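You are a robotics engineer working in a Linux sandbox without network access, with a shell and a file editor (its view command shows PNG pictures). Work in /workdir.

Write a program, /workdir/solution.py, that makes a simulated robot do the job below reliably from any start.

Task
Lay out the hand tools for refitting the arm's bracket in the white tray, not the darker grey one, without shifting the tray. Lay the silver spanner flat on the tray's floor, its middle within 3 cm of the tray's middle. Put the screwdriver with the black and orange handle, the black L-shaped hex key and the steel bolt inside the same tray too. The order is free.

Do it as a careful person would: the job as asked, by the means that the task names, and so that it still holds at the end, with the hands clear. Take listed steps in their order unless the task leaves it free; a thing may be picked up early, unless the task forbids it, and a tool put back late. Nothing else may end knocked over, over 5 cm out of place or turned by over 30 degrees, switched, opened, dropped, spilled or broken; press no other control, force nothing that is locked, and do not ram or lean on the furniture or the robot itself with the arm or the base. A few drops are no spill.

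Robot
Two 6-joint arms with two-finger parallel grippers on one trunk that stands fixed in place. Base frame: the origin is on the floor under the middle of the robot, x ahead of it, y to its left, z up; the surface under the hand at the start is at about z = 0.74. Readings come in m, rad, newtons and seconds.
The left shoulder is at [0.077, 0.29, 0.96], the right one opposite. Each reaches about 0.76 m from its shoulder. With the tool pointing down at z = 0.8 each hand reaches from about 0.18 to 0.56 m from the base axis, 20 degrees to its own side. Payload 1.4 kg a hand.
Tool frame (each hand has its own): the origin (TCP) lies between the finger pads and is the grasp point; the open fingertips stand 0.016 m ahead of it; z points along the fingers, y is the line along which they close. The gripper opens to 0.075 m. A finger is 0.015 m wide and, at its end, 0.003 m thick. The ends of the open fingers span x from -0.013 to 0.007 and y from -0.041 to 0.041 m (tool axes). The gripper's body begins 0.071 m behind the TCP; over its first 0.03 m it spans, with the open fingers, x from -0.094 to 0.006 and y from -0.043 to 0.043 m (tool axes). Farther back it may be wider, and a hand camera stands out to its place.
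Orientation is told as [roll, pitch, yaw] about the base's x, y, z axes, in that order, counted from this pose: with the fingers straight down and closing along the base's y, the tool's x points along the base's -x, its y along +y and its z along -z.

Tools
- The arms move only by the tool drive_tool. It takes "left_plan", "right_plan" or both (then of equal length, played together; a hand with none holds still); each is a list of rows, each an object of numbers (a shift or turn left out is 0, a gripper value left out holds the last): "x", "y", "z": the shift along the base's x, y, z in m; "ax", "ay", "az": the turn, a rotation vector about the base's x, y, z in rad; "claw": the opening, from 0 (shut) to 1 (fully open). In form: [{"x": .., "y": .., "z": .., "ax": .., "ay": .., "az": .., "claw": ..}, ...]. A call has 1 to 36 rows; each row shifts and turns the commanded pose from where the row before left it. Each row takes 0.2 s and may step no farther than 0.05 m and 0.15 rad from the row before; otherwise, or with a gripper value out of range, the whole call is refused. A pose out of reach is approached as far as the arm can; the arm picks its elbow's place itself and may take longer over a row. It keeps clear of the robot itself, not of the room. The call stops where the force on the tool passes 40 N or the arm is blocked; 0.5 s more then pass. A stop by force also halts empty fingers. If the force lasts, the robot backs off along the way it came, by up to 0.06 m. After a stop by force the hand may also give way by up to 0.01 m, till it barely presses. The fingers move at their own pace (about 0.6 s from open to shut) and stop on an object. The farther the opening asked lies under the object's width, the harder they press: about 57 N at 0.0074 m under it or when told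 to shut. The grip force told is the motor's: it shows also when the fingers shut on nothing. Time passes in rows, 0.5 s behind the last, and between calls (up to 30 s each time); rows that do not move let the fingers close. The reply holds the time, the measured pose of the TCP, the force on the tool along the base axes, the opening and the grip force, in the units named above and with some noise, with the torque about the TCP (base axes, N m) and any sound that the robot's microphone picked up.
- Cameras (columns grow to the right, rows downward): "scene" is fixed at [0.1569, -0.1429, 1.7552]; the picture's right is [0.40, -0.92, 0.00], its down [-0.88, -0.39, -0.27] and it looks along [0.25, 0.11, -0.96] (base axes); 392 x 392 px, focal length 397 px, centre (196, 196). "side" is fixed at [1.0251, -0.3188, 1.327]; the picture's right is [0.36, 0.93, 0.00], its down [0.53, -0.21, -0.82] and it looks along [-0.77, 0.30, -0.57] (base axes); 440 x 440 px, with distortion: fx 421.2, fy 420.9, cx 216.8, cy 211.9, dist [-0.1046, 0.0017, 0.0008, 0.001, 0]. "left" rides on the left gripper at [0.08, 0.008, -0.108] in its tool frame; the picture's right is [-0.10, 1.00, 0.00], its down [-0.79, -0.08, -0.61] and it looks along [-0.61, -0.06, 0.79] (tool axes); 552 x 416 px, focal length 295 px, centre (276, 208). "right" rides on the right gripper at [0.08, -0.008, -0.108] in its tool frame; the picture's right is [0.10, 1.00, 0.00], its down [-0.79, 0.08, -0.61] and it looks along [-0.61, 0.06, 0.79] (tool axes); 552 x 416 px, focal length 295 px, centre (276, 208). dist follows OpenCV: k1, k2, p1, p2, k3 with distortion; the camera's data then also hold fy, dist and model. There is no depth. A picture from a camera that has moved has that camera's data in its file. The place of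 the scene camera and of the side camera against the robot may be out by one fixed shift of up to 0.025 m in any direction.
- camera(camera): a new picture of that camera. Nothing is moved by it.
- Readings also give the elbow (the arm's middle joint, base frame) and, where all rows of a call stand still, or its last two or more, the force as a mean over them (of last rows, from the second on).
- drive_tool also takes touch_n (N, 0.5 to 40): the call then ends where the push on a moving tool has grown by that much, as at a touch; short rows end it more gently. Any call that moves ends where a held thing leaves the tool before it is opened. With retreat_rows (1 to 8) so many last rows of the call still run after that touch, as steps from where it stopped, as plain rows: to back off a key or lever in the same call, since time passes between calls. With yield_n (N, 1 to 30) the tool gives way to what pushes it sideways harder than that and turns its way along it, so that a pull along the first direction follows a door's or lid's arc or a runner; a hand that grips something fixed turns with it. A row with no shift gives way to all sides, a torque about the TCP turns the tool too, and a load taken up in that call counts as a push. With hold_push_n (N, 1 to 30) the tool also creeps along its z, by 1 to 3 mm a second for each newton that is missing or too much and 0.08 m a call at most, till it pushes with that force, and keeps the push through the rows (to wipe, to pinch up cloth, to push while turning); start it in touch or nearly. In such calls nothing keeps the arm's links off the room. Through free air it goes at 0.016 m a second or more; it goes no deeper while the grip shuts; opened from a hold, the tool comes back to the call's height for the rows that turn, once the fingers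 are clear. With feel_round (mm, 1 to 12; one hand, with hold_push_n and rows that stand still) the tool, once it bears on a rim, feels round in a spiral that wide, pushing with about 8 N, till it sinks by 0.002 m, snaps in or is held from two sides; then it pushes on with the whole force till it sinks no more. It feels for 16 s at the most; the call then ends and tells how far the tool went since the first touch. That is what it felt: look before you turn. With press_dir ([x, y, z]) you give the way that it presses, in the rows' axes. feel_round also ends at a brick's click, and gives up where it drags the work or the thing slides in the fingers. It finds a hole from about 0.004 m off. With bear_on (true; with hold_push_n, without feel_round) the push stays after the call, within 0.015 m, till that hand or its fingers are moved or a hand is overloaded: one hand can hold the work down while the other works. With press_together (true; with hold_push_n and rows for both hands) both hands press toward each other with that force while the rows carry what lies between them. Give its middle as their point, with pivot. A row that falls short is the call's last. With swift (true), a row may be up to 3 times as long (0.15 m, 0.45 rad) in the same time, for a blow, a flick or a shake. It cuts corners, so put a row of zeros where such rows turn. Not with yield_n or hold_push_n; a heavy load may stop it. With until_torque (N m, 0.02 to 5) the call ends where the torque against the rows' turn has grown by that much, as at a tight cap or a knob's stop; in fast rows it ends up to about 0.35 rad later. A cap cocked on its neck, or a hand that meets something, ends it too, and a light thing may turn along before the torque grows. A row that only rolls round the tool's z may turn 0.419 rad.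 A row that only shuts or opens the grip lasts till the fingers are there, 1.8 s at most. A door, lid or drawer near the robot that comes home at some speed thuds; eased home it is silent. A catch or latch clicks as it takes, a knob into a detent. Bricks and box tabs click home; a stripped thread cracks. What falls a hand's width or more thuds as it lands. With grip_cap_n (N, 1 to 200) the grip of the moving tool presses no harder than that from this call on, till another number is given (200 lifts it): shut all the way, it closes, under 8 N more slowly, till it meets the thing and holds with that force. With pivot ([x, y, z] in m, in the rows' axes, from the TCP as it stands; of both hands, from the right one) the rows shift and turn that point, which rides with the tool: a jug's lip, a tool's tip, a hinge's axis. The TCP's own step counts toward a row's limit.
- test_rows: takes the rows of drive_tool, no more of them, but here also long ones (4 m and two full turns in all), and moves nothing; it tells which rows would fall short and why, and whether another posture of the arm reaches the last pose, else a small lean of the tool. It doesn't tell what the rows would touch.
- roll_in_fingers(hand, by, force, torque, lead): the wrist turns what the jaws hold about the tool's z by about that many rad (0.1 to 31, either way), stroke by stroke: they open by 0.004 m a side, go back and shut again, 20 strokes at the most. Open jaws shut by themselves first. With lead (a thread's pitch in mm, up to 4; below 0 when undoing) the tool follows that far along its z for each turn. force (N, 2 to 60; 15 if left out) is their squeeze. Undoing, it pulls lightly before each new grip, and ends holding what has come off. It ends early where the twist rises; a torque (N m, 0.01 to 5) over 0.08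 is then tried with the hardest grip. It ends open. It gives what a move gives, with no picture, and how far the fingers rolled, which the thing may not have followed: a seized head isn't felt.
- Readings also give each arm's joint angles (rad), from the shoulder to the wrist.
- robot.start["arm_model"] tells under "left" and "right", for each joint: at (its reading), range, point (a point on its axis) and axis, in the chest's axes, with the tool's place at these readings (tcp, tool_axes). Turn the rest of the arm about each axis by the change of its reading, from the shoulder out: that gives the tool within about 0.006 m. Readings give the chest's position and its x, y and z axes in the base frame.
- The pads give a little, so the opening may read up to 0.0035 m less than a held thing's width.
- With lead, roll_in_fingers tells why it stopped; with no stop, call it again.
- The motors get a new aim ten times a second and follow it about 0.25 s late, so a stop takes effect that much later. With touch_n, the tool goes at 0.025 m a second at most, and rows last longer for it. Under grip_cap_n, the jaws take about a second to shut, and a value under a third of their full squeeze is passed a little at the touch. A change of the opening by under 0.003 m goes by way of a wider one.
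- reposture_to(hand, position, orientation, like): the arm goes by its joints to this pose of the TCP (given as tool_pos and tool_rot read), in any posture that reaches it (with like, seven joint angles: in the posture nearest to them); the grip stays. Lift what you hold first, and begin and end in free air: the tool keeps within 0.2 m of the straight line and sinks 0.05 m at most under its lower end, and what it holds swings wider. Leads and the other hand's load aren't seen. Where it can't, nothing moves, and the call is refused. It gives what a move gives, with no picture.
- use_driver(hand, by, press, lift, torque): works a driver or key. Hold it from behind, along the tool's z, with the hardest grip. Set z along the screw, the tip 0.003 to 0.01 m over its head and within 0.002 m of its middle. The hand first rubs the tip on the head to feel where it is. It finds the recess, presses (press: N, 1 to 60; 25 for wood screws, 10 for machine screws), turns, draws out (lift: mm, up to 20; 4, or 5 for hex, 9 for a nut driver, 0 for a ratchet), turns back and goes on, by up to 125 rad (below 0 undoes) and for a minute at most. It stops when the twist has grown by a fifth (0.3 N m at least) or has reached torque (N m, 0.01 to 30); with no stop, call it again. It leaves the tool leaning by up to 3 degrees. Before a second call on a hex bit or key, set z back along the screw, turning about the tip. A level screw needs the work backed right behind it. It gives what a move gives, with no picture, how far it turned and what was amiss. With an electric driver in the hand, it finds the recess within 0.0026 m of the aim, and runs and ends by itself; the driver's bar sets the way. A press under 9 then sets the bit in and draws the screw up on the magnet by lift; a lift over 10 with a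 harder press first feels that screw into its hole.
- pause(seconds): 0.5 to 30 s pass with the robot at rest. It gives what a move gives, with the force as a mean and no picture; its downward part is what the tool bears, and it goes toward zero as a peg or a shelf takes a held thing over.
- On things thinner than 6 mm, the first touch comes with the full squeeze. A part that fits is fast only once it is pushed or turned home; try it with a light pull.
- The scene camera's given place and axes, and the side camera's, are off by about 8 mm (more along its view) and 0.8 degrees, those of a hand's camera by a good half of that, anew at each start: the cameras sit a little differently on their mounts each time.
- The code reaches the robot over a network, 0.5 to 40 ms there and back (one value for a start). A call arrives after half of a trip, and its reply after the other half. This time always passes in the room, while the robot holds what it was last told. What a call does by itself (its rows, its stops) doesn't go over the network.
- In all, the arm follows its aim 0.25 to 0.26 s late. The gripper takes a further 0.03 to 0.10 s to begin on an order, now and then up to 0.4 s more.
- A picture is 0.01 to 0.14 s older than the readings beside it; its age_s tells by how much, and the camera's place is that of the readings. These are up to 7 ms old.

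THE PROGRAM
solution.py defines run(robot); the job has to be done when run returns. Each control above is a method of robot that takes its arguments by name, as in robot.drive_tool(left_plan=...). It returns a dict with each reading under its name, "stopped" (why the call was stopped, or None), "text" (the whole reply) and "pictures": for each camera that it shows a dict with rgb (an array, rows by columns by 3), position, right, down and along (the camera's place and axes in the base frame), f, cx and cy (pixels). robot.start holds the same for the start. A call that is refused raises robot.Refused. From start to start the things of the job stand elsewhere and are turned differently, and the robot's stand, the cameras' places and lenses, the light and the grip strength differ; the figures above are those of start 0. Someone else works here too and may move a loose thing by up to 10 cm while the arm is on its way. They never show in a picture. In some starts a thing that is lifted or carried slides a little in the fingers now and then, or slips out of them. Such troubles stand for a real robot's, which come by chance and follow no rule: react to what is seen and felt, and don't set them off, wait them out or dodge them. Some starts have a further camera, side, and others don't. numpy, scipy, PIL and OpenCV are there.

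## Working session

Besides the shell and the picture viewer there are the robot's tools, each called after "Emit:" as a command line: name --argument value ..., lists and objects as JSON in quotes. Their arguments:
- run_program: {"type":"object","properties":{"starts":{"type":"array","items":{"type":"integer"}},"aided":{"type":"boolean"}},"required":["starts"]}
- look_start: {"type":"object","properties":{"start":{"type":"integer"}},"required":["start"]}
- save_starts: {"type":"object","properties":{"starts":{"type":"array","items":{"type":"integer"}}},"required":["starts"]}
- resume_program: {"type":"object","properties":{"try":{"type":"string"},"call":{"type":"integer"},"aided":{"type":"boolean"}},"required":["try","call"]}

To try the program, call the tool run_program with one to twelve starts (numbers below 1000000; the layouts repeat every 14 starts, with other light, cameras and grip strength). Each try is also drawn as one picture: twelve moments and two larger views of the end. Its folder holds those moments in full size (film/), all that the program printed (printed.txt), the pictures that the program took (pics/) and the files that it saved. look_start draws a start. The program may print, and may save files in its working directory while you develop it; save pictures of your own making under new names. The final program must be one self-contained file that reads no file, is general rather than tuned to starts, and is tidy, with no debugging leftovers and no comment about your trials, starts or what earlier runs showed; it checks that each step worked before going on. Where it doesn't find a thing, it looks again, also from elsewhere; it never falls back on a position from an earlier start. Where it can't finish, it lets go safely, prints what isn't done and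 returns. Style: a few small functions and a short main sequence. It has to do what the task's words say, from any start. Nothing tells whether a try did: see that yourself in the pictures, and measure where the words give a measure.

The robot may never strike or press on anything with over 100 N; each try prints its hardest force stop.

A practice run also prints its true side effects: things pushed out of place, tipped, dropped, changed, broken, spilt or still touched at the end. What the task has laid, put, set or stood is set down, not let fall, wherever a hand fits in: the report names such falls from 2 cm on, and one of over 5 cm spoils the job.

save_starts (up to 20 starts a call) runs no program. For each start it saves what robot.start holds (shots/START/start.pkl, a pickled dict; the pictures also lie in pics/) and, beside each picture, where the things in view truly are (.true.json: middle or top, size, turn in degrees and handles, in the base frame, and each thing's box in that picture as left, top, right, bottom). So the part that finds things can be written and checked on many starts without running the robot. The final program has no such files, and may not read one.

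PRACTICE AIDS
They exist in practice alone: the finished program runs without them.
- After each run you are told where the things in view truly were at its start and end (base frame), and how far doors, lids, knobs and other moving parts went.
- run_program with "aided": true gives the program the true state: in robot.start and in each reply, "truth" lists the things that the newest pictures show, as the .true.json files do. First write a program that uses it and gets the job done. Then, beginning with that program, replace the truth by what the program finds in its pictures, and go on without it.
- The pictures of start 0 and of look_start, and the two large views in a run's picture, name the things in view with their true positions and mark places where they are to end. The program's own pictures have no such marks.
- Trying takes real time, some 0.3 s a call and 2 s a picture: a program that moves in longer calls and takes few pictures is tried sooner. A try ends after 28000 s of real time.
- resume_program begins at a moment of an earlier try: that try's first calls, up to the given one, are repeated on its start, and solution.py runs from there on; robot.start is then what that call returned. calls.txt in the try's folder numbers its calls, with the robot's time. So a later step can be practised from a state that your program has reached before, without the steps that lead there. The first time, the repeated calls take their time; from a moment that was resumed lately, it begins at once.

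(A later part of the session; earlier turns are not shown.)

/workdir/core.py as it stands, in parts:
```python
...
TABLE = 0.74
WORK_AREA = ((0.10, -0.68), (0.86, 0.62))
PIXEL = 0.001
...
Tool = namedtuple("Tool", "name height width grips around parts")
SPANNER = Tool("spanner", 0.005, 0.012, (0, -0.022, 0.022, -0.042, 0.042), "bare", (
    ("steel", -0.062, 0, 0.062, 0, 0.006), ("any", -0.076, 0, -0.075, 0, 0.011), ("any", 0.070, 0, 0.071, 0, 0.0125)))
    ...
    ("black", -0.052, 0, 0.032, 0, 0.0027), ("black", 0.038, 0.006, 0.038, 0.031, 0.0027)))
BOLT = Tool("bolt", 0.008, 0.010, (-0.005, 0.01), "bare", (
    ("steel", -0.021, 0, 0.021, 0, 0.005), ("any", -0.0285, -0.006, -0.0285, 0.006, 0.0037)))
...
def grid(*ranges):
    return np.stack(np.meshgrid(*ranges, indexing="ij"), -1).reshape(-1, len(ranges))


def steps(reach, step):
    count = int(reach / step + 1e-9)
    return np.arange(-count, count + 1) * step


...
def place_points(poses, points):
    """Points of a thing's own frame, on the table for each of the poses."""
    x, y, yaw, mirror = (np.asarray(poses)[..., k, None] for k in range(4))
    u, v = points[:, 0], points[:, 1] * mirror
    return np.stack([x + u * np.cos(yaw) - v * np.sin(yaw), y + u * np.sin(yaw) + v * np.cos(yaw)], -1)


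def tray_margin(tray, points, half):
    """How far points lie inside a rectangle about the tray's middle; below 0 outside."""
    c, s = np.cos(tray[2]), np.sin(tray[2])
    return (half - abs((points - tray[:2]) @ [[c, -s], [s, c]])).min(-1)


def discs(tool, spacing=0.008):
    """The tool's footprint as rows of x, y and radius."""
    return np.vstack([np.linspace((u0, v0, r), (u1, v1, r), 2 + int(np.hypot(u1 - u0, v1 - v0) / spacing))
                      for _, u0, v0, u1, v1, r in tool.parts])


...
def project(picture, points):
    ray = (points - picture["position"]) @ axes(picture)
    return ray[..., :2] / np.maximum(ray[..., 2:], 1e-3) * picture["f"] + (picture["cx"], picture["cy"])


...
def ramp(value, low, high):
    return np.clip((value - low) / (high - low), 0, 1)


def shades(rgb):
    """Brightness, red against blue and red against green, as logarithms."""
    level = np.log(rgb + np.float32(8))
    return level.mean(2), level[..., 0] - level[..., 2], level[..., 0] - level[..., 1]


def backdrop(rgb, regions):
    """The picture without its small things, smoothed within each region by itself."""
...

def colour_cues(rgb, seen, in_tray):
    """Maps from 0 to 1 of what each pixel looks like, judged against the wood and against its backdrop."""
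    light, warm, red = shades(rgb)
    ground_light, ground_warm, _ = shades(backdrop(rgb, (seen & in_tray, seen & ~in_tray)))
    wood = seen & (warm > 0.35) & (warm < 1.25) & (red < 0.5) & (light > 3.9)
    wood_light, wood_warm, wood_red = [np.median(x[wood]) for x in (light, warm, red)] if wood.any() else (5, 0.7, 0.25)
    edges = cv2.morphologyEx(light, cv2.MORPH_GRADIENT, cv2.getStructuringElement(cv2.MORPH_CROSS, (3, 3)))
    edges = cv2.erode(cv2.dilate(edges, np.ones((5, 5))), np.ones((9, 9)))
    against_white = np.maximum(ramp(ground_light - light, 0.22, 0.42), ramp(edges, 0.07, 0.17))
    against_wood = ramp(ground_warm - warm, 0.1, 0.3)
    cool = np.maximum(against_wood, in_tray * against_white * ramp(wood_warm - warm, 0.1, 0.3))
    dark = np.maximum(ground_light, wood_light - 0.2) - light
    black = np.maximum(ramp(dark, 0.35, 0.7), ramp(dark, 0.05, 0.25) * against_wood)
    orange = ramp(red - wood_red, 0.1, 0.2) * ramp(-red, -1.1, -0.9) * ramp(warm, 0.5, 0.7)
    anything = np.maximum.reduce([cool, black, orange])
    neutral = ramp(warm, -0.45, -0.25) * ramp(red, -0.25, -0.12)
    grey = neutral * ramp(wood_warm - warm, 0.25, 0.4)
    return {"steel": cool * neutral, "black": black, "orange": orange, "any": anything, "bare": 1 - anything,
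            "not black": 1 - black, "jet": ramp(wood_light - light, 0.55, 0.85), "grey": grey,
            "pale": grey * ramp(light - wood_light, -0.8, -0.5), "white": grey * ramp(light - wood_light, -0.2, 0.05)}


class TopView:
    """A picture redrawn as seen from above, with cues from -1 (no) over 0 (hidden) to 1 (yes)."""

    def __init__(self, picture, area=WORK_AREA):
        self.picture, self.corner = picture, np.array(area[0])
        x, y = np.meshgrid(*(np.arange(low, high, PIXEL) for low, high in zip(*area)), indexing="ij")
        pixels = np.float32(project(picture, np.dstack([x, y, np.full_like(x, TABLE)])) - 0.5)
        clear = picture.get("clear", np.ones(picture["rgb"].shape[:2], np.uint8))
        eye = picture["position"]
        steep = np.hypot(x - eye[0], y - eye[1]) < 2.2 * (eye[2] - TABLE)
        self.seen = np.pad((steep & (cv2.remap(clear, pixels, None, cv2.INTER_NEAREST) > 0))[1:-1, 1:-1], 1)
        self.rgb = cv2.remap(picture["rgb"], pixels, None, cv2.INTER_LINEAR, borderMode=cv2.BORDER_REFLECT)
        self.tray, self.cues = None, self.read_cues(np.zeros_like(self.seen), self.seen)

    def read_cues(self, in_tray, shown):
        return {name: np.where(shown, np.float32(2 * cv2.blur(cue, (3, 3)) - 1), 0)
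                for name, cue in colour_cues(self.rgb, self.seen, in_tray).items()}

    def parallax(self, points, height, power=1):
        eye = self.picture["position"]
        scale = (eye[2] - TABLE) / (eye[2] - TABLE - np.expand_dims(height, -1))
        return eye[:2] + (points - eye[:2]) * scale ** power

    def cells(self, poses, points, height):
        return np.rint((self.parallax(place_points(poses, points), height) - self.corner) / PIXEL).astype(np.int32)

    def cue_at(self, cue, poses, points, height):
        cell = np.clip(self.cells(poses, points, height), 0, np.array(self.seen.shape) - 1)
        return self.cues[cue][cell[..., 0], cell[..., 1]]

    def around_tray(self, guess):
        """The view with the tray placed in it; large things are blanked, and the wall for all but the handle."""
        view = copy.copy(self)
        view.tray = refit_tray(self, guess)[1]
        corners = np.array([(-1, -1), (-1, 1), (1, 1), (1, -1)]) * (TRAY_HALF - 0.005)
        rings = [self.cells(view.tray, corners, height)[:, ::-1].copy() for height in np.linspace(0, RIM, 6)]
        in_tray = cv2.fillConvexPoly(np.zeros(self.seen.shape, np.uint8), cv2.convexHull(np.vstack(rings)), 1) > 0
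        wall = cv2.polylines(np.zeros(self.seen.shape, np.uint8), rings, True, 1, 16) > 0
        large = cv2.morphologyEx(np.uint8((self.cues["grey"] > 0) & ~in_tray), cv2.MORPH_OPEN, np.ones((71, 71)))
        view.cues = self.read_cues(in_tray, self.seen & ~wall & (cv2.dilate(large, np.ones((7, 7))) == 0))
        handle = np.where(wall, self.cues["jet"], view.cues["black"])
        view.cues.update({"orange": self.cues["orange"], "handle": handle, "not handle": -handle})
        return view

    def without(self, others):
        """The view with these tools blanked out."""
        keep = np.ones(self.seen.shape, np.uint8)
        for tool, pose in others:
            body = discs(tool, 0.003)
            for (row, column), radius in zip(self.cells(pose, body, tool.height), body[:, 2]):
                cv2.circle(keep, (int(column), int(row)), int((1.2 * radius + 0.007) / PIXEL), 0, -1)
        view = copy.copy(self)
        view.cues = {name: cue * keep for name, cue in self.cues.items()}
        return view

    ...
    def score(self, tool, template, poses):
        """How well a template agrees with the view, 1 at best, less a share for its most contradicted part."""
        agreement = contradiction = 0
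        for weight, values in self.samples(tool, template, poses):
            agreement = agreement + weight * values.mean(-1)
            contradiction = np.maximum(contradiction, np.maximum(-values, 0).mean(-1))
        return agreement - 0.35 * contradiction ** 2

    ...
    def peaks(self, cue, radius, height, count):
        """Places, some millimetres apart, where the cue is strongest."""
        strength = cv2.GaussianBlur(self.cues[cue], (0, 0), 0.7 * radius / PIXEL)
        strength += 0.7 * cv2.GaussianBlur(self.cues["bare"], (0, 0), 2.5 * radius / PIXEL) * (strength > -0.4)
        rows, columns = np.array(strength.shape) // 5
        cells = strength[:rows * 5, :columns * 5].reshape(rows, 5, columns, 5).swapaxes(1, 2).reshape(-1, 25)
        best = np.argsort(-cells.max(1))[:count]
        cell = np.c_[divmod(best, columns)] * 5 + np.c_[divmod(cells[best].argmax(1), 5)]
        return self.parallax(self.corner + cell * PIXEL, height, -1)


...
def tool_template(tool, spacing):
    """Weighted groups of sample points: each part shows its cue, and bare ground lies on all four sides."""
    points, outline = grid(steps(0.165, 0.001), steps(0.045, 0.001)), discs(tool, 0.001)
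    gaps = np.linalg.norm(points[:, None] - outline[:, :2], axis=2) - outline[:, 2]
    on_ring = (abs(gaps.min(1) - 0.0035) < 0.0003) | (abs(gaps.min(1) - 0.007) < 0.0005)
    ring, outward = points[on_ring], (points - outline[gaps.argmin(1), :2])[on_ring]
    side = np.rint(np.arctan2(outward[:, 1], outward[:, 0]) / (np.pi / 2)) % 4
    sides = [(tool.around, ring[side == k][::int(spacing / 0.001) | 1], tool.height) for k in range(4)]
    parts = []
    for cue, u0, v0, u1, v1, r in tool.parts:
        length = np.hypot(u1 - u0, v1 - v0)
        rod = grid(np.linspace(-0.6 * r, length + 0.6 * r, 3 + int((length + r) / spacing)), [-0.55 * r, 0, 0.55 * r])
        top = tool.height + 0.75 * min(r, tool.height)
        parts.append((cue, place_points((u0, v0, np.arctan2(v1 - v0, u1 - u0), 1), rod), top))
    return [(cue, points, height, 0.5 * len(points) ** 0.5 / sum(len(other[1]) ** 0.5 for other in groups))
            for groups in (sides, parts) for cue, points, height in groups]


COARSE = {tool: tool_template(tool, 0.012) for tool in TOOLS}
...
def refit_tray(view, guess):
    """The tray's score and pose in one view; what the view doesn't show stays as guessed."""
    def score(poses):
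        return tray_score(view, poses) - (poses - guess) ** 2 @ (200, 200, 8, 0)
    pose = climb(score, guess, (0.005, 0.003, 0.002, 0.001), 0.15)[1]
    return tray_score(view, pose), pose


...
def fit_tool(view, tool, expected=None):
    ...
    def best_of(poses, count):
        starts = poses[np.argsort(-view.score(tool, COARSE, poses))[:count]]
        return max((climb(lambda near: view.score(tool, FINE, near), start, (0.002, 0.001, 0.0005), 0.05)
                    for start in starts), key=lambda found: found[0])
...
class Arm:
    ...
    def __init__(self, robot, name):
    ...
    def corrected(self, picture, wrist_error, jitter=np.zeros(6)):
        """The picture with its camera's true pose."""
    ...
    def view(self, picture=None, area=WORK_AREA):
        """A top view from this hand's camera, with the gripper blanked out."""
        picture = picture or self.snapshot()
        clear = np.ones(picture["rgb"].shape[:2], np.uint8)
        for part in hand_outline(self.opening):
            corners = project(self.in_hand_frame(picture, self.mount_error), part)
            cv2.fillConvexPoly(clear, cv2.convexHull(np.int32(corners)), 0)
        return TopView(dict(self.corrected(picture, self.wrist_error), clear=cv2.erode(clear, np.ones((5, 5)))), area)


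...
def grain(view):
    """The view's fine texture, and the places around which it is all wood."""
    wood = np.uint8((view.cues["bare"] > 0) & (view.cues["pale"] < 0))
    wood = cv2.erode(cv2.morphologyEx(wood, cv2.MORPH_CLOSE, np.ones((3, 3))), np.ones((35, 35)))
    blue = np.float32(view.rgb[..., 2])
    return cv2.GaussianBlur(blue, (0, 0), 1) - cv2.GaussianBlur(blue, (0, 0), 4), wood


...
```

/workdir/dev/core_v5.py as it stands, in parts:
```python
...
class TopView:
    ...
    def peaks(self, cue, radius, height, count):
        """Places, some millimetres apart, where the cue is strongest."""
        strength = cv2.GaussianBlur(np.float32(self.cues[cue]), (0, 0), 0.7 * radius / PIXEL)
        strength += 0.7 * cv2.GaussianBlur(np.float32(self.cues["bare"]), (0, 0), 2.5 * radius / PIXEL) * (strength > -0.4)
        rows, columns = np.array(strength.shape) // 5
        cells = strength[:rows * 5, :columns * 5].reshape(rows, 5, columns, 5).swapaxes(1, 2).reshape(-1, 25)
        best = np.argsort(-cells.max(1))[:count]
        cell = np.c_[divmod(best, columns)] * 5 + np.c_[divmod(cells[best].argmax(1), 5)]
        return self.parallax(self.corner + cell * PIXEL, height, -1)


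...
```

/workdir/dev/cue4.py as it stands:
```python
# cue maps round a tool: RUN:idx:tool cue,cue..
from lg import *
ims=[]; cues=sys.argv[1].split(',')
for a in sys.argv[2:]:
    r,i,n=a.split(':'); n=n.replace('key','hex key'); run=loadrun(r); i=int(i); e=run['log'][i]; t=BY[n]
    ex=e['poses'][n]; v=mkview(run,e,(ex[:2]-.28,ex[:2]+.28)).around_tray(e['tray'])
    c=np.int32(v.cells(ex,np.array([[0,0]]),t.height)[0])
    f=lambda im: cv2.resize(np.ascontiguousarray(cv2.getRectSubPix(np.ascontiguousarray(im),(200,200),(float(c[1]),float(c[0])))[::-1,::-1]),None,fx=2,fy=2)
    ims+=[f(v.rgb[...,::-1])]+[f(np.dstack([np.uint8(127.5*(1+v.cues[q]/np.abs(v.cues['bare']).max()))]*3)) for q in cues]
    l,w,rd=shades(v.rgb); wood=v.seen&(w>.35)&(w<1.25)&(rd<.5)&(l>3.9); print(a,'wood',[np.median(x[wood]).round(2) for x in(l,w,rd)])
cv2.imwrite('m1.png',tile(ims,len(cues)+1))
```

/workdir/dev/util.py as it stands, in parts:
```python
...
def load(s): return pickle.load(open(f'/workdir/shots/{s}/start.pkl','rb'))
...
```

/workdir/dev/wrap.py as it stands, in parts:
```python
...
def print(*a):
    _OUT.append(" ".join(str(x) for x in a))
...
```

View /workdir/dev/m1.png

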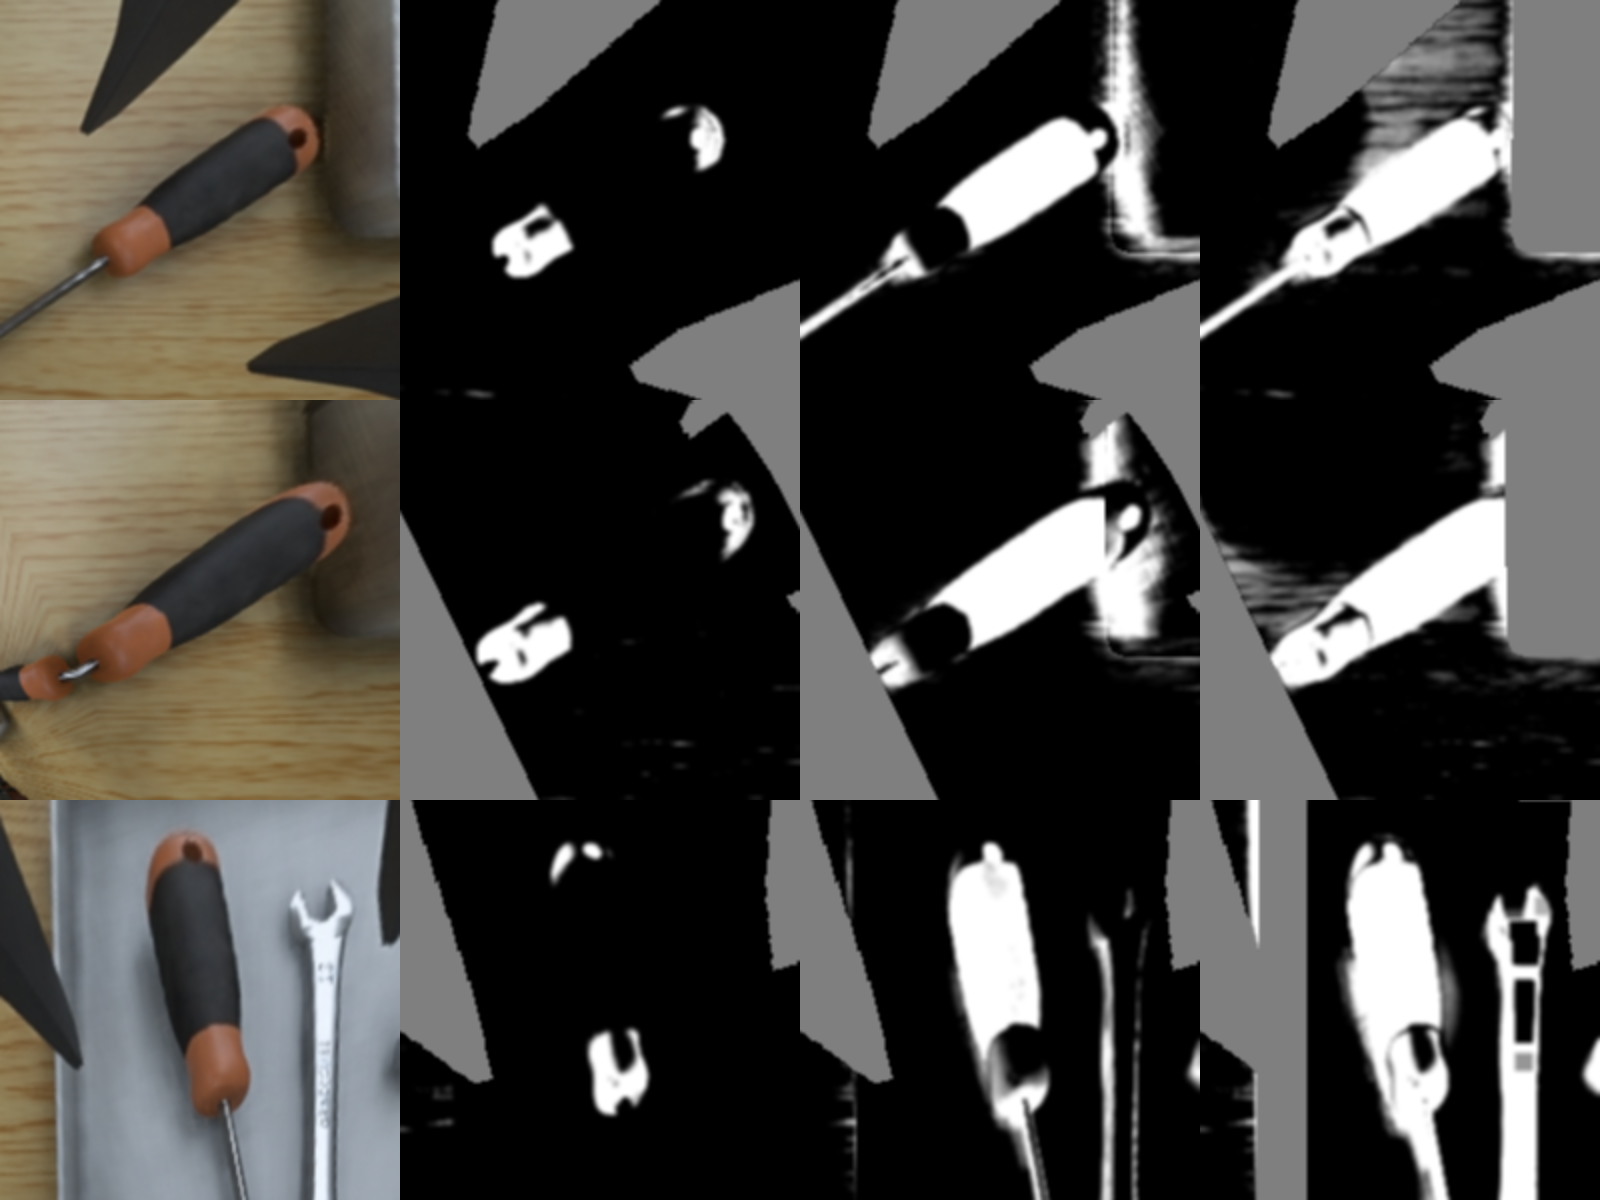

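```bash
cd /workdir/dev; ls ../shots; python3 - <<'EOF'
from lg import *
import glob,json,collections
names=collections.Counter(); rows=[]
for f in sorted(glob.glob('/workdir/shots/*/**/*.true.json',recursive=True)):
    d=json.load(open(f)); d=d if isinstance(d,list) else d.get('things',d)
    for t in d: names[t['name']]+=1
print(names)
seen=set()
for f in sorted(glob.glob('/workdir/runs/*/pics/000_left.png')+glob.glob('/workdir/runs/*/pics/000_right.png')+glob.glob('/workdir/shots/*/pics/000_left.png')+glob.glob('/workdir/shots/*/pics/000_right.png')):
    k=(f.split('/')[3].split('start')[-1],f[-8:])
    if k in seen: continue
    seen.add(k); rgb=cv2.imread(f)[:200,:,::-1]; l,w,r=shades(rgb); wood=(w>.2)&(w<1.4)&(r<.5)&(l>3.9)
    rows.append([np.median(x[wood]) for x in(l,w,r)])
rows=np.array(rows); print(len(rows),rows.mean(0),rows.std(0)); print(np.sort(rows,0)[[0,1,2,-3,-2,-1]])
EOF
```

```text
0
1
10
11
12
13
14
15
16
17
18
19
2
3
4
5
6
7
8
9
Counter({'white tray': 160, 'spanner': 80, 'cross screwdriver': 80, 'hex key': 80, 'bolt': 80, 'red wooden block': 72, 'yellow wooden block': 40, 'small cup': 40, 'blue wooden block': 32, 'yellow pole clamp': 28, 'green wooden block': 20, 'clamp thumb screw': 12, 'foam windscreen': 8})
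46 [4.906 0.578 0.182] [0.142 0.066 0.031]
[[4.457 0.405 0.119]
 [4.554 0.438 0.12 ]
 [4.704 0.442 0.133]
 [5.1   0.677 0.232]
 [5.12  0.684 0.245]
 [5.229 0.698 0.245]]
```

```bash
cd /workdir && python3 - <<'EOF'
s=open('core.py').read()
def rep(a,b):
    global s
    assert s.count(a)==1,(s.count(a),a)
    s=s.replace(a,b)
a=s.index('def colour_cues'); b=s.index('class TopView')
s=s[:a]+'''def colour_cues(rgb, seen, in_tray):
    """Maps from 0 to 1 of what each pixel looks like, judged against the wood and against its backdrop."""
    light, warm, red = shades(rgb)
    ground_light, ground_warm, _ = shades(backdrop(rgb, (seen & in_tray, seen & ~in_tray)))
    lighter, against_wood = light - ground_light, ramp(ground_warm - warm, 0.1, 0.3)
    wood = seen & (warm > 0.32) & (warm < 1.25) & (red < 0.5) & (light > 3.9)
    for shade, usual in zip((light, warm, red), (4.9, 0.58, 0.18)):
        shade -= np.median(shade[wood]) if wood.any() else usual
    edges = cv2.morphologyEx(light, cv2.MORPH_GRADIENT, cv2.getStructuringElement(cv2.MORPH_CROSS, (3, 3)))
    edges = cv2.erode(cv2.dilate(edges, np.ones((5, 5))), np.ones((9, 9)))
    against_white = np.maximum(ramp(-lighter, 0.22, 0.42), ramp(edges, 0.07, 0.17))
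    cool = np.maximum(against_wood, in_tray * against_white * ramp(-warm, 0.1, 0.3))
    dark = np.maximum(-lighter, -0.2 - light)
    black = np.maximum(ramp(dark, 0.35, 0.7), ramp(dark, 0.05, 0.25) * against_wood)
    orange = ramp(red, 0.1, 0.2) * ramp(-red, -0.92, -0.72) * ramp(warm, -0.2, -0.05)
    neutral = ramp(warm, -1.03, -0.83) * ramp(red, -0.43, -0.3)
    grey = neutral * ramp(-warm, 0.25, 0.4)
    return {"steel": cool * neutral, "black": black, "orange": orange, "any": np.maximum.reduce([cool, black, orange]),
            "jet": ramp(-light, 0.55, 0.85), "grey": grey, "pale": grey * ramp(light, -0.8, -0.5),
            "white": grey * ramp(light, -0.2, 0.05)}


'''+s[b:]
rep('''    """A picture redrawn as seen from above, with cues from -1 (no) over 0 (hidden) to 1 (yes)."""''',
    '''    """A picture redrawn as seen from above, with cues in per cent: -100 is no, 0 hidden and 100 yes."""''')
rep('''        return {name: np.where(shown, np.float32(2 * cv2.blur(cue, (3, 3)) - 1), 0)
                for name, cue in colour_cues(self.rgb, self.seen, in_tray).items()}
''','''        return {name: np.int8(200 * cv2.blur(cue, (3, 3)) - 100) * shown
                for name, cue in colour_cues(self.rgb, self.seen, in_tray).items()}
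''')
rep('''        x, y = np.meshgrid(*(np.arange(low, high, PIXEL) for low, high in zip(*area)), indexing="ij")
        pixels = np.float32(project(picture, np.dstack([x, y, np.full_like(x, TABLE)])) - 0.5)
        clear = picture.get("clear", np.ones(picture["rgb"].shape[:2], np.uint8))
        eye = picture["position"]
        steep = np.hypot(x - eye[0], y - eye[1]) < 2.2 * (eye[2] - TABLE)
''','''        eye, (xs, ys) = picture["position"], (np.arange(low, high, PIXEL) for low, high in zip(*area))
        pixels = np.array([np.float32(project(picture, grid([x], ys, [TABLE])) - 0.5) for x in xs])
        steep = np.hypot(xs[:, None] - eye[0], ys - eye[1]) < 2.2 * (eye[2] - TABLE)
''')
rep('''    def __init__(self, picture, area=WORK_AREA):
        self.picture''','''    def __init__(self, picture, clear, area):
        self.picture''')
rep('''        return TopView(dict(self.corrected(picture, self.wrist_error), clear=cv2.erode(clear, np.ones((5, 5)))), area)''',
    '''        return TopView(self.corrected(picture, self.wrist_error), cv2.erode(clear, np.ones((5, 5))), area)''')
rep('''        cell = np.clip(self.cells(poses, points, height), 0, np.array(self.seen.shape) - 1)
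        return self.cues[cue][cell[..., 0], cell[..., 1]]
''','''        """The cue, from -1 to 1, at a thing's points for each of its poses; "not" before its name reverses it."""
        cell = np.clip(self.cells(poses, points, height), 0, np.array(self.seen.shape) - 1)
        return self.cues[cue.split()[-1]][cell[..., 0], cell[..., 1]] * (-0.01 if cue.startswith("not") else 0.01)
''')
rep('''        """The view with the tray placed in it; large things are blanked, and the wall for all but the handle."""
        view = copy.copy(self)
        view.tray = refit_tray(self, guess)[1]
''','''        """Place the tray in the view; large things are blanked, and the wall for all but the handle."""
        self.tray = refit_tray(self, guess)[1]
''')
rep("self.cells(view.tray, corners","self.cells(self.tray, corners")
rep('''        view.cues = self.read_cues(in_tray, self.seen & ~wall & (cv2.dilate(large, np.ones((7, 7))) == 0))
        handle = np.where(wall, self.cues["jet"], view.cues["black"])
        view.cues.update({"orange": self.cues["orange"], "handle": handle, "not handle": -handle})
        return view
''','''        cues = self.read_cues(in_tray, self.seen & ~wall & (cv2.dilate(large, np.ones((7, 7))) == 0))
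        handle = np.minimum(np.where(wall, self.cues["jet"], cues["black"]), -self.cues["orange"])
        self.cues = {"orange": self.cues["orange"], "handle": handle, **{k: cues[k] for k in ("steel", "black", "any")}}
        return self
''')
rep("keep = np.ones(self.seen.shape, np.uint8)","keep = np.ones(self.seen.shape, np.int8)")
rep('''        strength = cv2.GaussianBlur(self.cues[cue], (0, 0), 0.7 * radius / PIXEL)
        strength += 0.7 * cv2.GaussianBlur(self.cues["bare"], (0, 0), 2.5 * radius / PIXEL) * (strength > -0.4)
''','''        strength = cv2.GaussianBlur(np.float32(self.cues[cue]), (0, 0), 0.7 * radius / PIXEL)
        clutter = cv2.GaussianBlur(np.float32(self.cues["any"]), (0, 0), 2.5 * radius / PIXEL)
        strength -= 0.7 * clutter * (strength > -40)
''')
s=s.replace('''0.042), "bare", (''','''0.042), "not any", (''').replace('''(-0.005, 0.01), "bare", (''','''(-0.005, 0.01), "not any", (''')
rep('''(view.cues["bare"] > 0) &''','''(view.cues["any"] < 0) &''')
rep('''        starts = poses[np.argsort(-view.score(tool, COARSE, poses))[:count]]
''','''        scores = np.concatenate([view.score(tool, COARSE, poses[k:k + 2000]) for k in range(0, len(poses), 2000)])
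        starts = poses[np.argsort(-scores)[:count]]
''')
rep('''    points, outline = grid(steps(0.165, 0.001), steps(0.045, 0.001)), discs(tool, 0.001)
    gaps = np.linalg.norm(points[:, None] - outline[:, :2], axis=2) - outline[:, 2]
    on_ring = (abs(gaps.min(1) - 0.0035) < 0.0003) | (abs(gaps.min(1) - 0.007) < 0.0005)
    ring, outward = points[on_ring], (points - outline[gaps.argmin(1), :2])[on_ring]
''','''    points, outline = grid(steps(0.165, 0.001), steps(0.045, 0.001)), discs(tool, 0.001)
    gaps = np.array([np.hypot(*(points - (x, y)).T) - radius for x, y, radius in outline], np.float32)
    on_ring = (abs(gaps.min(0) - 0.0035) < 0.0003) | (abs(gaps.min(0) - 0.007) < 0.0005)
    ring, outward = points[on_ring], (points - outline[gaps.argmin(0), :2])[on_ring]
''')
rep('''    x, y, yaw, mirror = (np.asarray(poses)[..., k, None] for k in range(4))
    u, v = points[:, 0], points[:, 1] * mirror
    return np.stack([x + u * np.cos(yaw) - v * np.sin(yaw), y + u * np.sin(yaw) + v * np.cos(yaw)], -1)
''','''    x, y, yaw, mirror = (np.asarray(poses)[..., k, None] for k in range(4))
    placed = x + 1j * y + np.exp(1j * yaw) * (points[:, 0] + 1j * mirror * points[:, 1])
    return placed[..., None].view(float)
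''')
rep('''    return (half - abs((points - tray[:2]) @ [[c, -s], [s, c]])).min(-1)
''','''    x, y = points[..., 0] - tray[0], points[..., 1] - tray[1]
    return np.minimum(half[0] - abs(c * x + s * y), half[1] - abs(c * y - s * x))
''')
rep('''        scale = (eye[2] - TABLE) / (eye[2] - TABLE - np.expand_dims(height, -1))
        return eye[:2] + (points - eye[:2]) * scale ** power

    def cells(self, poses, points, height):
        return np.rint((self.parallax(place_points(poses, points), height) - self.corner) / PIXEL).astype(np.int32)
''','''        scale = (eye[2] - TABLE) / (eye[2] - TABLE - np.expand_dims(height, -1))
        return eye[:2] + (points - eye[:2]) * scale ** power

    def cells(self, poses, points, height):
        return np.rint((self.parallax(place_points(poses, points), height) - self.corner) / PIXEL).astype(np.int32)
''')
open('core.py','w').write(s)
EOF
cd dev; sed -i 's/^run=loadrun(sys.argv\[1\]); L=run\[.log.\]\[:8\]/print("import",rss()); run=loadrun(sys.argv[1]); L=run["log"][:8]/' replay.py; OMP_NUM_THREADS=1 python3 replay.py 022_start15 p | cut -c1-170
```

```text
import 140
start cpu 0.0 wall 0.0 rss 140
cal cpu 1.6 wall 1.6 rss 267
views cpu 2.5 wall 2.5 rss 271
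cal cpu 4.1 wall 4.0 rss 320
views cpu 5.0 wall 4.9 rss 320
tray cpu 6.1 wall 6.0 rss 321
around cpu 7.8 wall 7.7 rss 321
find spanner(np.float64(0.8601898069002141), array([ 0.357, -0.293, -0.01 ,  1.   ])) cpu 11.3 wall 11.2 rss 321
find screwdriver(np.float64(0.8877276070931541), array([0.402, 0.146, 0.229, 1.   ])) cpu 15.9 wall 15.8 rss 321
find hex key(np.float64(0.9361974542414667), array([ 0.227, -0.121,  1.281,  1.   ])) cpu 19.8 wall 19.7 rss 321
find bolt(np.float64(0.8789643740475444), array([0.238, 0.016, 1.83 , 1.   ])) cpu 21.9 wall 21.8 rss 321
reserve cpu 26.0 wall 25.9 rss 322
plan cpu 26.6 wall 26.5 rss 322
Wed Dec 23 01:40:06 2026    /tmp/prof

         8218182 function calls (8218076 primitive calls) in 26.511 seconds

   Ordered by: internal time
   List reduced from 497 to 22 due to restriction <22>

   ncalls  tottime  percall  cumtime  percall filename:lineno(function)
    15115    3.579    0.000    3.689    0.000 /workdir/core.py:213(parallax)
      184    2.200    0.012    2.200    0.012 {GaussianBlur}
   148089    1.995    0.000    1.995    0.000 {method 'reduce' of 'numpy.ufunc' objects}
    26817    1.989    0.000    2.072    0.000 /workdir/core.py:82(place_points)
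    15051    1.575    0.000    6.950    0.000 /workdir/core.py:218(cells)
       32    1.361    0.043    1.361    0.043 {medianBlur}
    14955    1.210    0.000    9.992    0.001 /workdir/core.py:221(cue_at)
     1983    0.716    0.000    1.396    0.001 /workdir/core.py:106(gap_to_tools)
       24    0.676    0.028    2.120    0.088 /workdir/core.py:166(backdrop)
    12268    0.402    0.000    0.478    0.000 /workdir/core.py:146(project)
    16540    0.393    0.000   10.555    0.001 /workdir/core.py:250(samples)
     3306    0.392    0.000    2.688    0.001 /workdir/core.py:441(strain)
     2153    0.275    0.000   11.571    0.005 /workdir/core.py:256(score)
     2370    0.269    0.000    0.269    0.000 {matchTemplate}
    12774    0.245    0.000    2.033    0.000 /workdir/core.py:428(wrist)
     2153    0.234    0.000    1.159    0.001 /workdir/core.py:115(propped)
```

```bash
cd /workdir/dev
cat ev.py | tail -25; export OMP_NUM_THREADS=1; time CLOSE=1 python3 ev3.py 014 016 022 | cut -c1-260
```

```text
            gs,gp=(fs,fp) if far else fit_tool(w.without(P['tray'],{t:p}),t)
            # refit at a wrong place: 4 cm to the side, as after a push
            ws=max(refit_tool(w,t,P[n]+(0.05*np.cos(P[n][2]+k),0.05*np.sin(P[n][2]+k),0,0))[0] for k in(1.57,-1.57))
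            what='-'
            if gp is not None:
                what=min(BY,key=lambda m:gap_to_tools(gp[None,:2],{BY[m]:P[m]})[0])
                if gap_to_tools(gp[None,:2],{BY[what]:P[what]})[0]>0.012:
                    m=tray_margin(P['tray'],gp[:2],TRAY_HALF); what='wall' if -0.02<m<0.03 else 'floor' if m>0 else 'other'
            d=p-P[n]; c,s=np.cos(p[2]),np.sin(p[2])
            res.append(dict(run=name,i=i,tool=n,close=close,low=tcp[2]<0.82,intray=tray_margin(P['tray'],P[n][:2],TRAY_HALF)>0,vis=vis,true=sc,refit=rs,wrong=ws,along=d[0]*c+d[1]*s,lat=-d[0]*s+d[1]*c,best=fs,bestfar=far,
                 bestyaw=0 if fp is None else abs(wrap(fp[2]-P[n][2])),false=gs,fp=gp,what=what))
    return res
def report(R):
    for n in BY:
        for tag,f in(('far table',lambda r:not r['close'] and not r['intray'] and r['vis']>.9),('far tray',lambda r:not r['close'] and r['intray'] and r['vis']>.9),('close table',lambda r:r['close'] and not r['intray'] and r['vis']>.4),('close tray',lambda r:r['close'] and r['intray'] and r['vis']>.4)):
            q=[r for r in R if r['tool']==n and f(r)]
            if q: print('%-12s%-12s n%3d true'%(n,tag,len(q)),np.percentile([r['true'] for r in q],[0,10,50]).round(2),'refit',np.percentile([r['refit'] for r in q],[0,10]).round(2),'wrongplace',np.percentile([r['wrong'] for r in q],[90,100]).round(2),'err90',(1000*np.percentile([[abs(r['along']),abs(r['lat'])] for r in q],90,axis=0)).round(),'wrong best',sum(r['bestfar'] for r in q),'flipped',sum(not r['bestfar'] and r['bestyaw']>.5 for r in q))
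        for w in sorted({r['what'] for r in R if r['tool']==n and r['what']!=n}):
            q=sorted([r for r in R if r['tool']==n and r['what']==w],key=lambda r:-r['false'])
            if q[0]['false']>.5: print('      false on %-12s'%w,' '.join('%.2f(%s:%d)'%(r['false'],r['run'].replace('_start','s'),r['i']) for r in q[:4]),'n>.55:',sum(r['false']>.55 for r in q))
if __name__=='__main__':
    cv2.setNumThreads(1)
    names=sorted(d.split('/')[-2] for a in sys.argv[1:] for d in glob.glob(f'/workdir/runs/{a}*/log.pkl'))
    with Pool(2) as p: R=sum(p.map(job,names,1),[])
    pickle.dump(R,open('ev.pkl','wb')); report(R)
spanner     close table  n 40 true [0.5  0.56 0.8 ] refit [0.74 0.8 ] wrongplace [0.35 0.57] err90 [9. 3.] wrong best 2 flipped 0
spanner     close tray   n 30 true [-0.02  0.58  0.8 ] refit [-0.02  0.81] wrongplace [0.74 0.83] err90 [15.  6.] wrong best 2 flipped 8
      false on other        0.52(014s2:11) 0.50(016s9:20) 0.46(022s17:18) 0.46(014s3:10) n>.55: 0
screwdriver close table  n 46 true [0.23 0.4  0.78] refit [0.33 0.62] wrongplace [0.51 0.79] err90 [11.  4.] wrong best 2 flipped 2
screwdriver close tray   n 16 true [0.4  0.56 0.81] refit [0.52 0.73] wrongplace [0.82 0.84] err90 [23.  5.] wrong best 1 flipped 0
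      false on other        0.59(014s5:13) 0.55(022s27:17) 0.54(022s27:27) 0.53(014s8:13) n>.55: 1
hex key     close table  n 41 true [0.63 0.66 0.87] refit [0.73 0.77] wrongplace [0.68 0.74] err90 [7. 7.] wrong best 0 flipped 0
hex key     close tray   n 21 true [0.64 0.85 0.92] refit [0.9  0.98] wrongplace [0.61 0.82] err90 [9. 4.] wrong best 0 flipped 0
      false on wall         0.51(014s12:18) 0.40(014s5:15) 0.37(014s8:16) 0.37(014s2:16) n>.55: 0
bolt        close table  n 48 true [0.17 0.4  0.75] refit [0.17 0.55] wrongplace [0.77 0.84] err90 [17.  8.] wrong best 4 flipped 3
bolt        close tray   n 18 true [0.4  0.6  0.73] refit [0.52 0.65] wrongplace [0.74 0.77] err90 [10.  5.] wrong best 1 flipped 2
      false on other        0.62(014s6:17) 0.58(022s17:10) 0.57(022s17:11) 0.54(022s15:10) n>.55: 3
      false on screwdriver  0.59(014s3:17) 0.52(014s2:48) 0.45(014s3:27) 0.45(014s4:19) n>.55: 1
      false on spanner      0.59(014s2:20) 0.50(014s2:47) 0.47(014s2:37) n>.55: 1
      false on wall         0.58(014s2:38) 0.52(016s9:9) 0.43(014s2:75) 0.40(022s17:9) n>.55: 1
lowest [('014s12', 61, 'spa', -0.02), ('014s12', 51, 'spa', 0.01), ('014s2', 37, 'bol', 0.17), ('014s2', 20, 'bol', 0.22), ('022s25', 28, 'scr', 0.33), ('014s0', 19, 'spa', 0.43), ('022s27', 18, 'scr', 0.43), ('014s5', 12, 'scr', 0.45)]
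phantom [('014s3', 17, 'bol', 'screwdriver', 0.84), ('014s5', 13, 'scr', 'other', 0.84), ('016s9', 20, 'spa', 'other', 0.83), ('014s8', 13, 'scr', 'other', 0.82), ('014s12', 18, 'hex', 'wall', 0.82), ('014s0', 33, 'scr', 'other', 0.82), ('022s17', 10, 'bol', '
real	3m37.792s
user	7m3.731s
sys	0m0.774s
```

```bash
cd /workdir/dev && python3 - <<'EOF'
import pickle
R=pickle.load(open('ev.pkl','rb'))
for r in sorted([r for r in R if r['close'] and r['refit']<.7],key=lambda r:(r['tool'],r['refit'])):
    print(r['run'],r['i'],r['tool'],'low' if r['low'] else 'look','tray' if r['intray'] else '','vis %.2f true %.2f refit %.2f along %.0f lat %.0f'%(r['vis'],r['true'],r['refit'],r['along']*1e3,r['lat']*1e3))
EOF
OMP_NUM_THREADS=1 python3 why.py 022_start25:28:screwdriver 022_start27:18:screwdriver 014_start5:12:screwdriver 022_start27:79:screwdriver | cut -c1-330
```

```text
014_start2 37 bolt look  vis 1.00 true 0.17 refit 0.17 along 16 lat 16
014_start2 20 bolt look  vis 1.00 true 0.22 refit 0.22 along 12 lat 6
014_start2 48 bolt low  vis 1.00 true 0.37 refit 0.50 along 12 lat 6
014_start2 47 bolt look  vis 1.00 true 0.41 refit 0.52 along 12 lat 4
014_start2 38 bolt look  vis 1.00 true 0.39 refit 0.52 along 11 lat 2
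014_start5 19 bolt look tray vis 1.00 true 0.40 refit 0.52 along 9 lat 2
014_start2 73 bolt look  vis 1.00 true 0.39 refit 0.57 along 18 lat -2
014_start2 75 bolt look  vis 1.00 true 0.40 refit 0.60 along 21 lat -7
014_start12 21 bolt look tray vis 1.00 true 0.54 refit 0.63 along 4 lat 2
014_start4 19 bolt look tray vis 1.00 true 0.63 refit 0.66 along 10 lat 2
014_start3 29 bolt look tray vis 1.00 true 0.62 refit 0.69 along 6 lat 1
022_start18 40 bolt look tray vis 1.00 true 0.65 refit 0.70 along 14 lat 5
022_start25 28 screwdriver low  vis 0.58 true 0.23 refit 0.33 along -20 lat 2
022_start27 18 screwdriver low  vis 0.54 true 0.32 refit 0.43 along -10 lat -1
014_start5 12 screwdriver low  vis 0.58 true 0.34 refit 0.45 along -16 lat -4
014_start5 13 screwdriver look tray vis 1.00 true 0.40 refit 0.52 along -25 lat 5
022_start27 38 screwdriver low  vis 0.71 true 0.42 refit 0.61 along -10 lat -1
022_start25 18 screwdriver low  vis 0.58 true 0.39 refit 0.61 along -16 lat 2
022_start27 28 screwdriver low  vis 0.54 true 0.40 refit 0.63 along -7 lat 0
014_start2 74 screwdriver low tray vis 0.54 true 0.44 refit 0.68 along -24 lat -0
014_start12 61 spanner low tray vis 0.76 true -0.02 refit -0.02 along -4 lat -5
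014_start12 51 spanner low tray vis 0.81 true 0.01 refit 0.01 along -7 lat -7
014_start0 19 spanner low  vis 0.29 true 0.32 refit 0.43 along -7 lat 7
022_start25:28:screwdriver 0.31 [ 0.375  0.263 -2.947  1.   ] true [ 0.356  0.262 -3.019  1.   ] raw 0.23 allow 0.09
    not handle w0.07 m0.37 h0.37 c0.11 | not handle w0.18 m0.13 h0.44 c0.19 | not handle w0.07 m0.25 h0.00 c0.33 | not handle w0.18 m0.47 h0.45 c0.01 | handle w0.14 m0.94 h0.00 c0.02 | orange w0.09 m-0.10 h0.00 c0.46 | orange w0.09 m-0.10 h0.00 c0.49 | any w0.19 m0.23 h0.75 c0.00 |
022_start27:18:screwdriver 0.48 [0.359 0.125 2.159 1.   ] true [0.353 0.133 2.182 1.   ] raw 0.33 allow 0.16
    not handle w0.07 m0.30 h0.37 c0.16 | not handle w0.18 m0.27 h0.47 c0.09 | not handle w0.07 m0.50 h0.00 c0.24 | not handle w0.18 m0.37 h0.49 c0.03 | handle w0.14 m0.87 h0.01 c0.04 | orange w0.09 m0.26 h0.00 c0.27 | orange w0.09 m0.21 h0.00 c0.34 | any w0.19 m0.18 h0.80 c0.00 |
014_start5:12:screwdriver 0.44 [0.247 0.177 1.152 1.   ] true [0.252 0.193 1.1   1.   ] raw 0.34 allow 0.10
    not handle w0.07 m0.36 h0.37 c0.11 | not handle w0.18 m0.34 h0.45 c0.06 | not handle w0.07 m0.68 h0.00 c0.12 | not handle w0.18 m0.49 h0.47 c0.00 | handle w0.14 m0.59 h0.01 c0.10 | orange w0.09 m0.37 h0.00 c0.24 | orange w0.09 m0.19 h0.00 c0.36 | any w0.19 m0.18 h0.80 c0.00 |
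022_start27:79:screwdriver 0.79 [ 0.532  0.001 -2.947  1.   ] true [ 0.513 -0.001 -2.932  1.   ] raw 0.68 allow 0.11
    not handle w0.07 m0.30 h0.16 c0.19 | not handle w0.18 m0.74 h0.00 c0.11 | not handle w0.07 m0.56 h0.00 c0.18 | not handle w0.18 m0.84 h0.02 c0.02 | handle w0.14 m0.98 h0.00 c0.00 | orange w0.09 m0.50 h0.00 c0.14 | orange w0.09 m0.15 h0.00 c0.34 | any w0.19 m0.99 h0.00 c0.00 |
```

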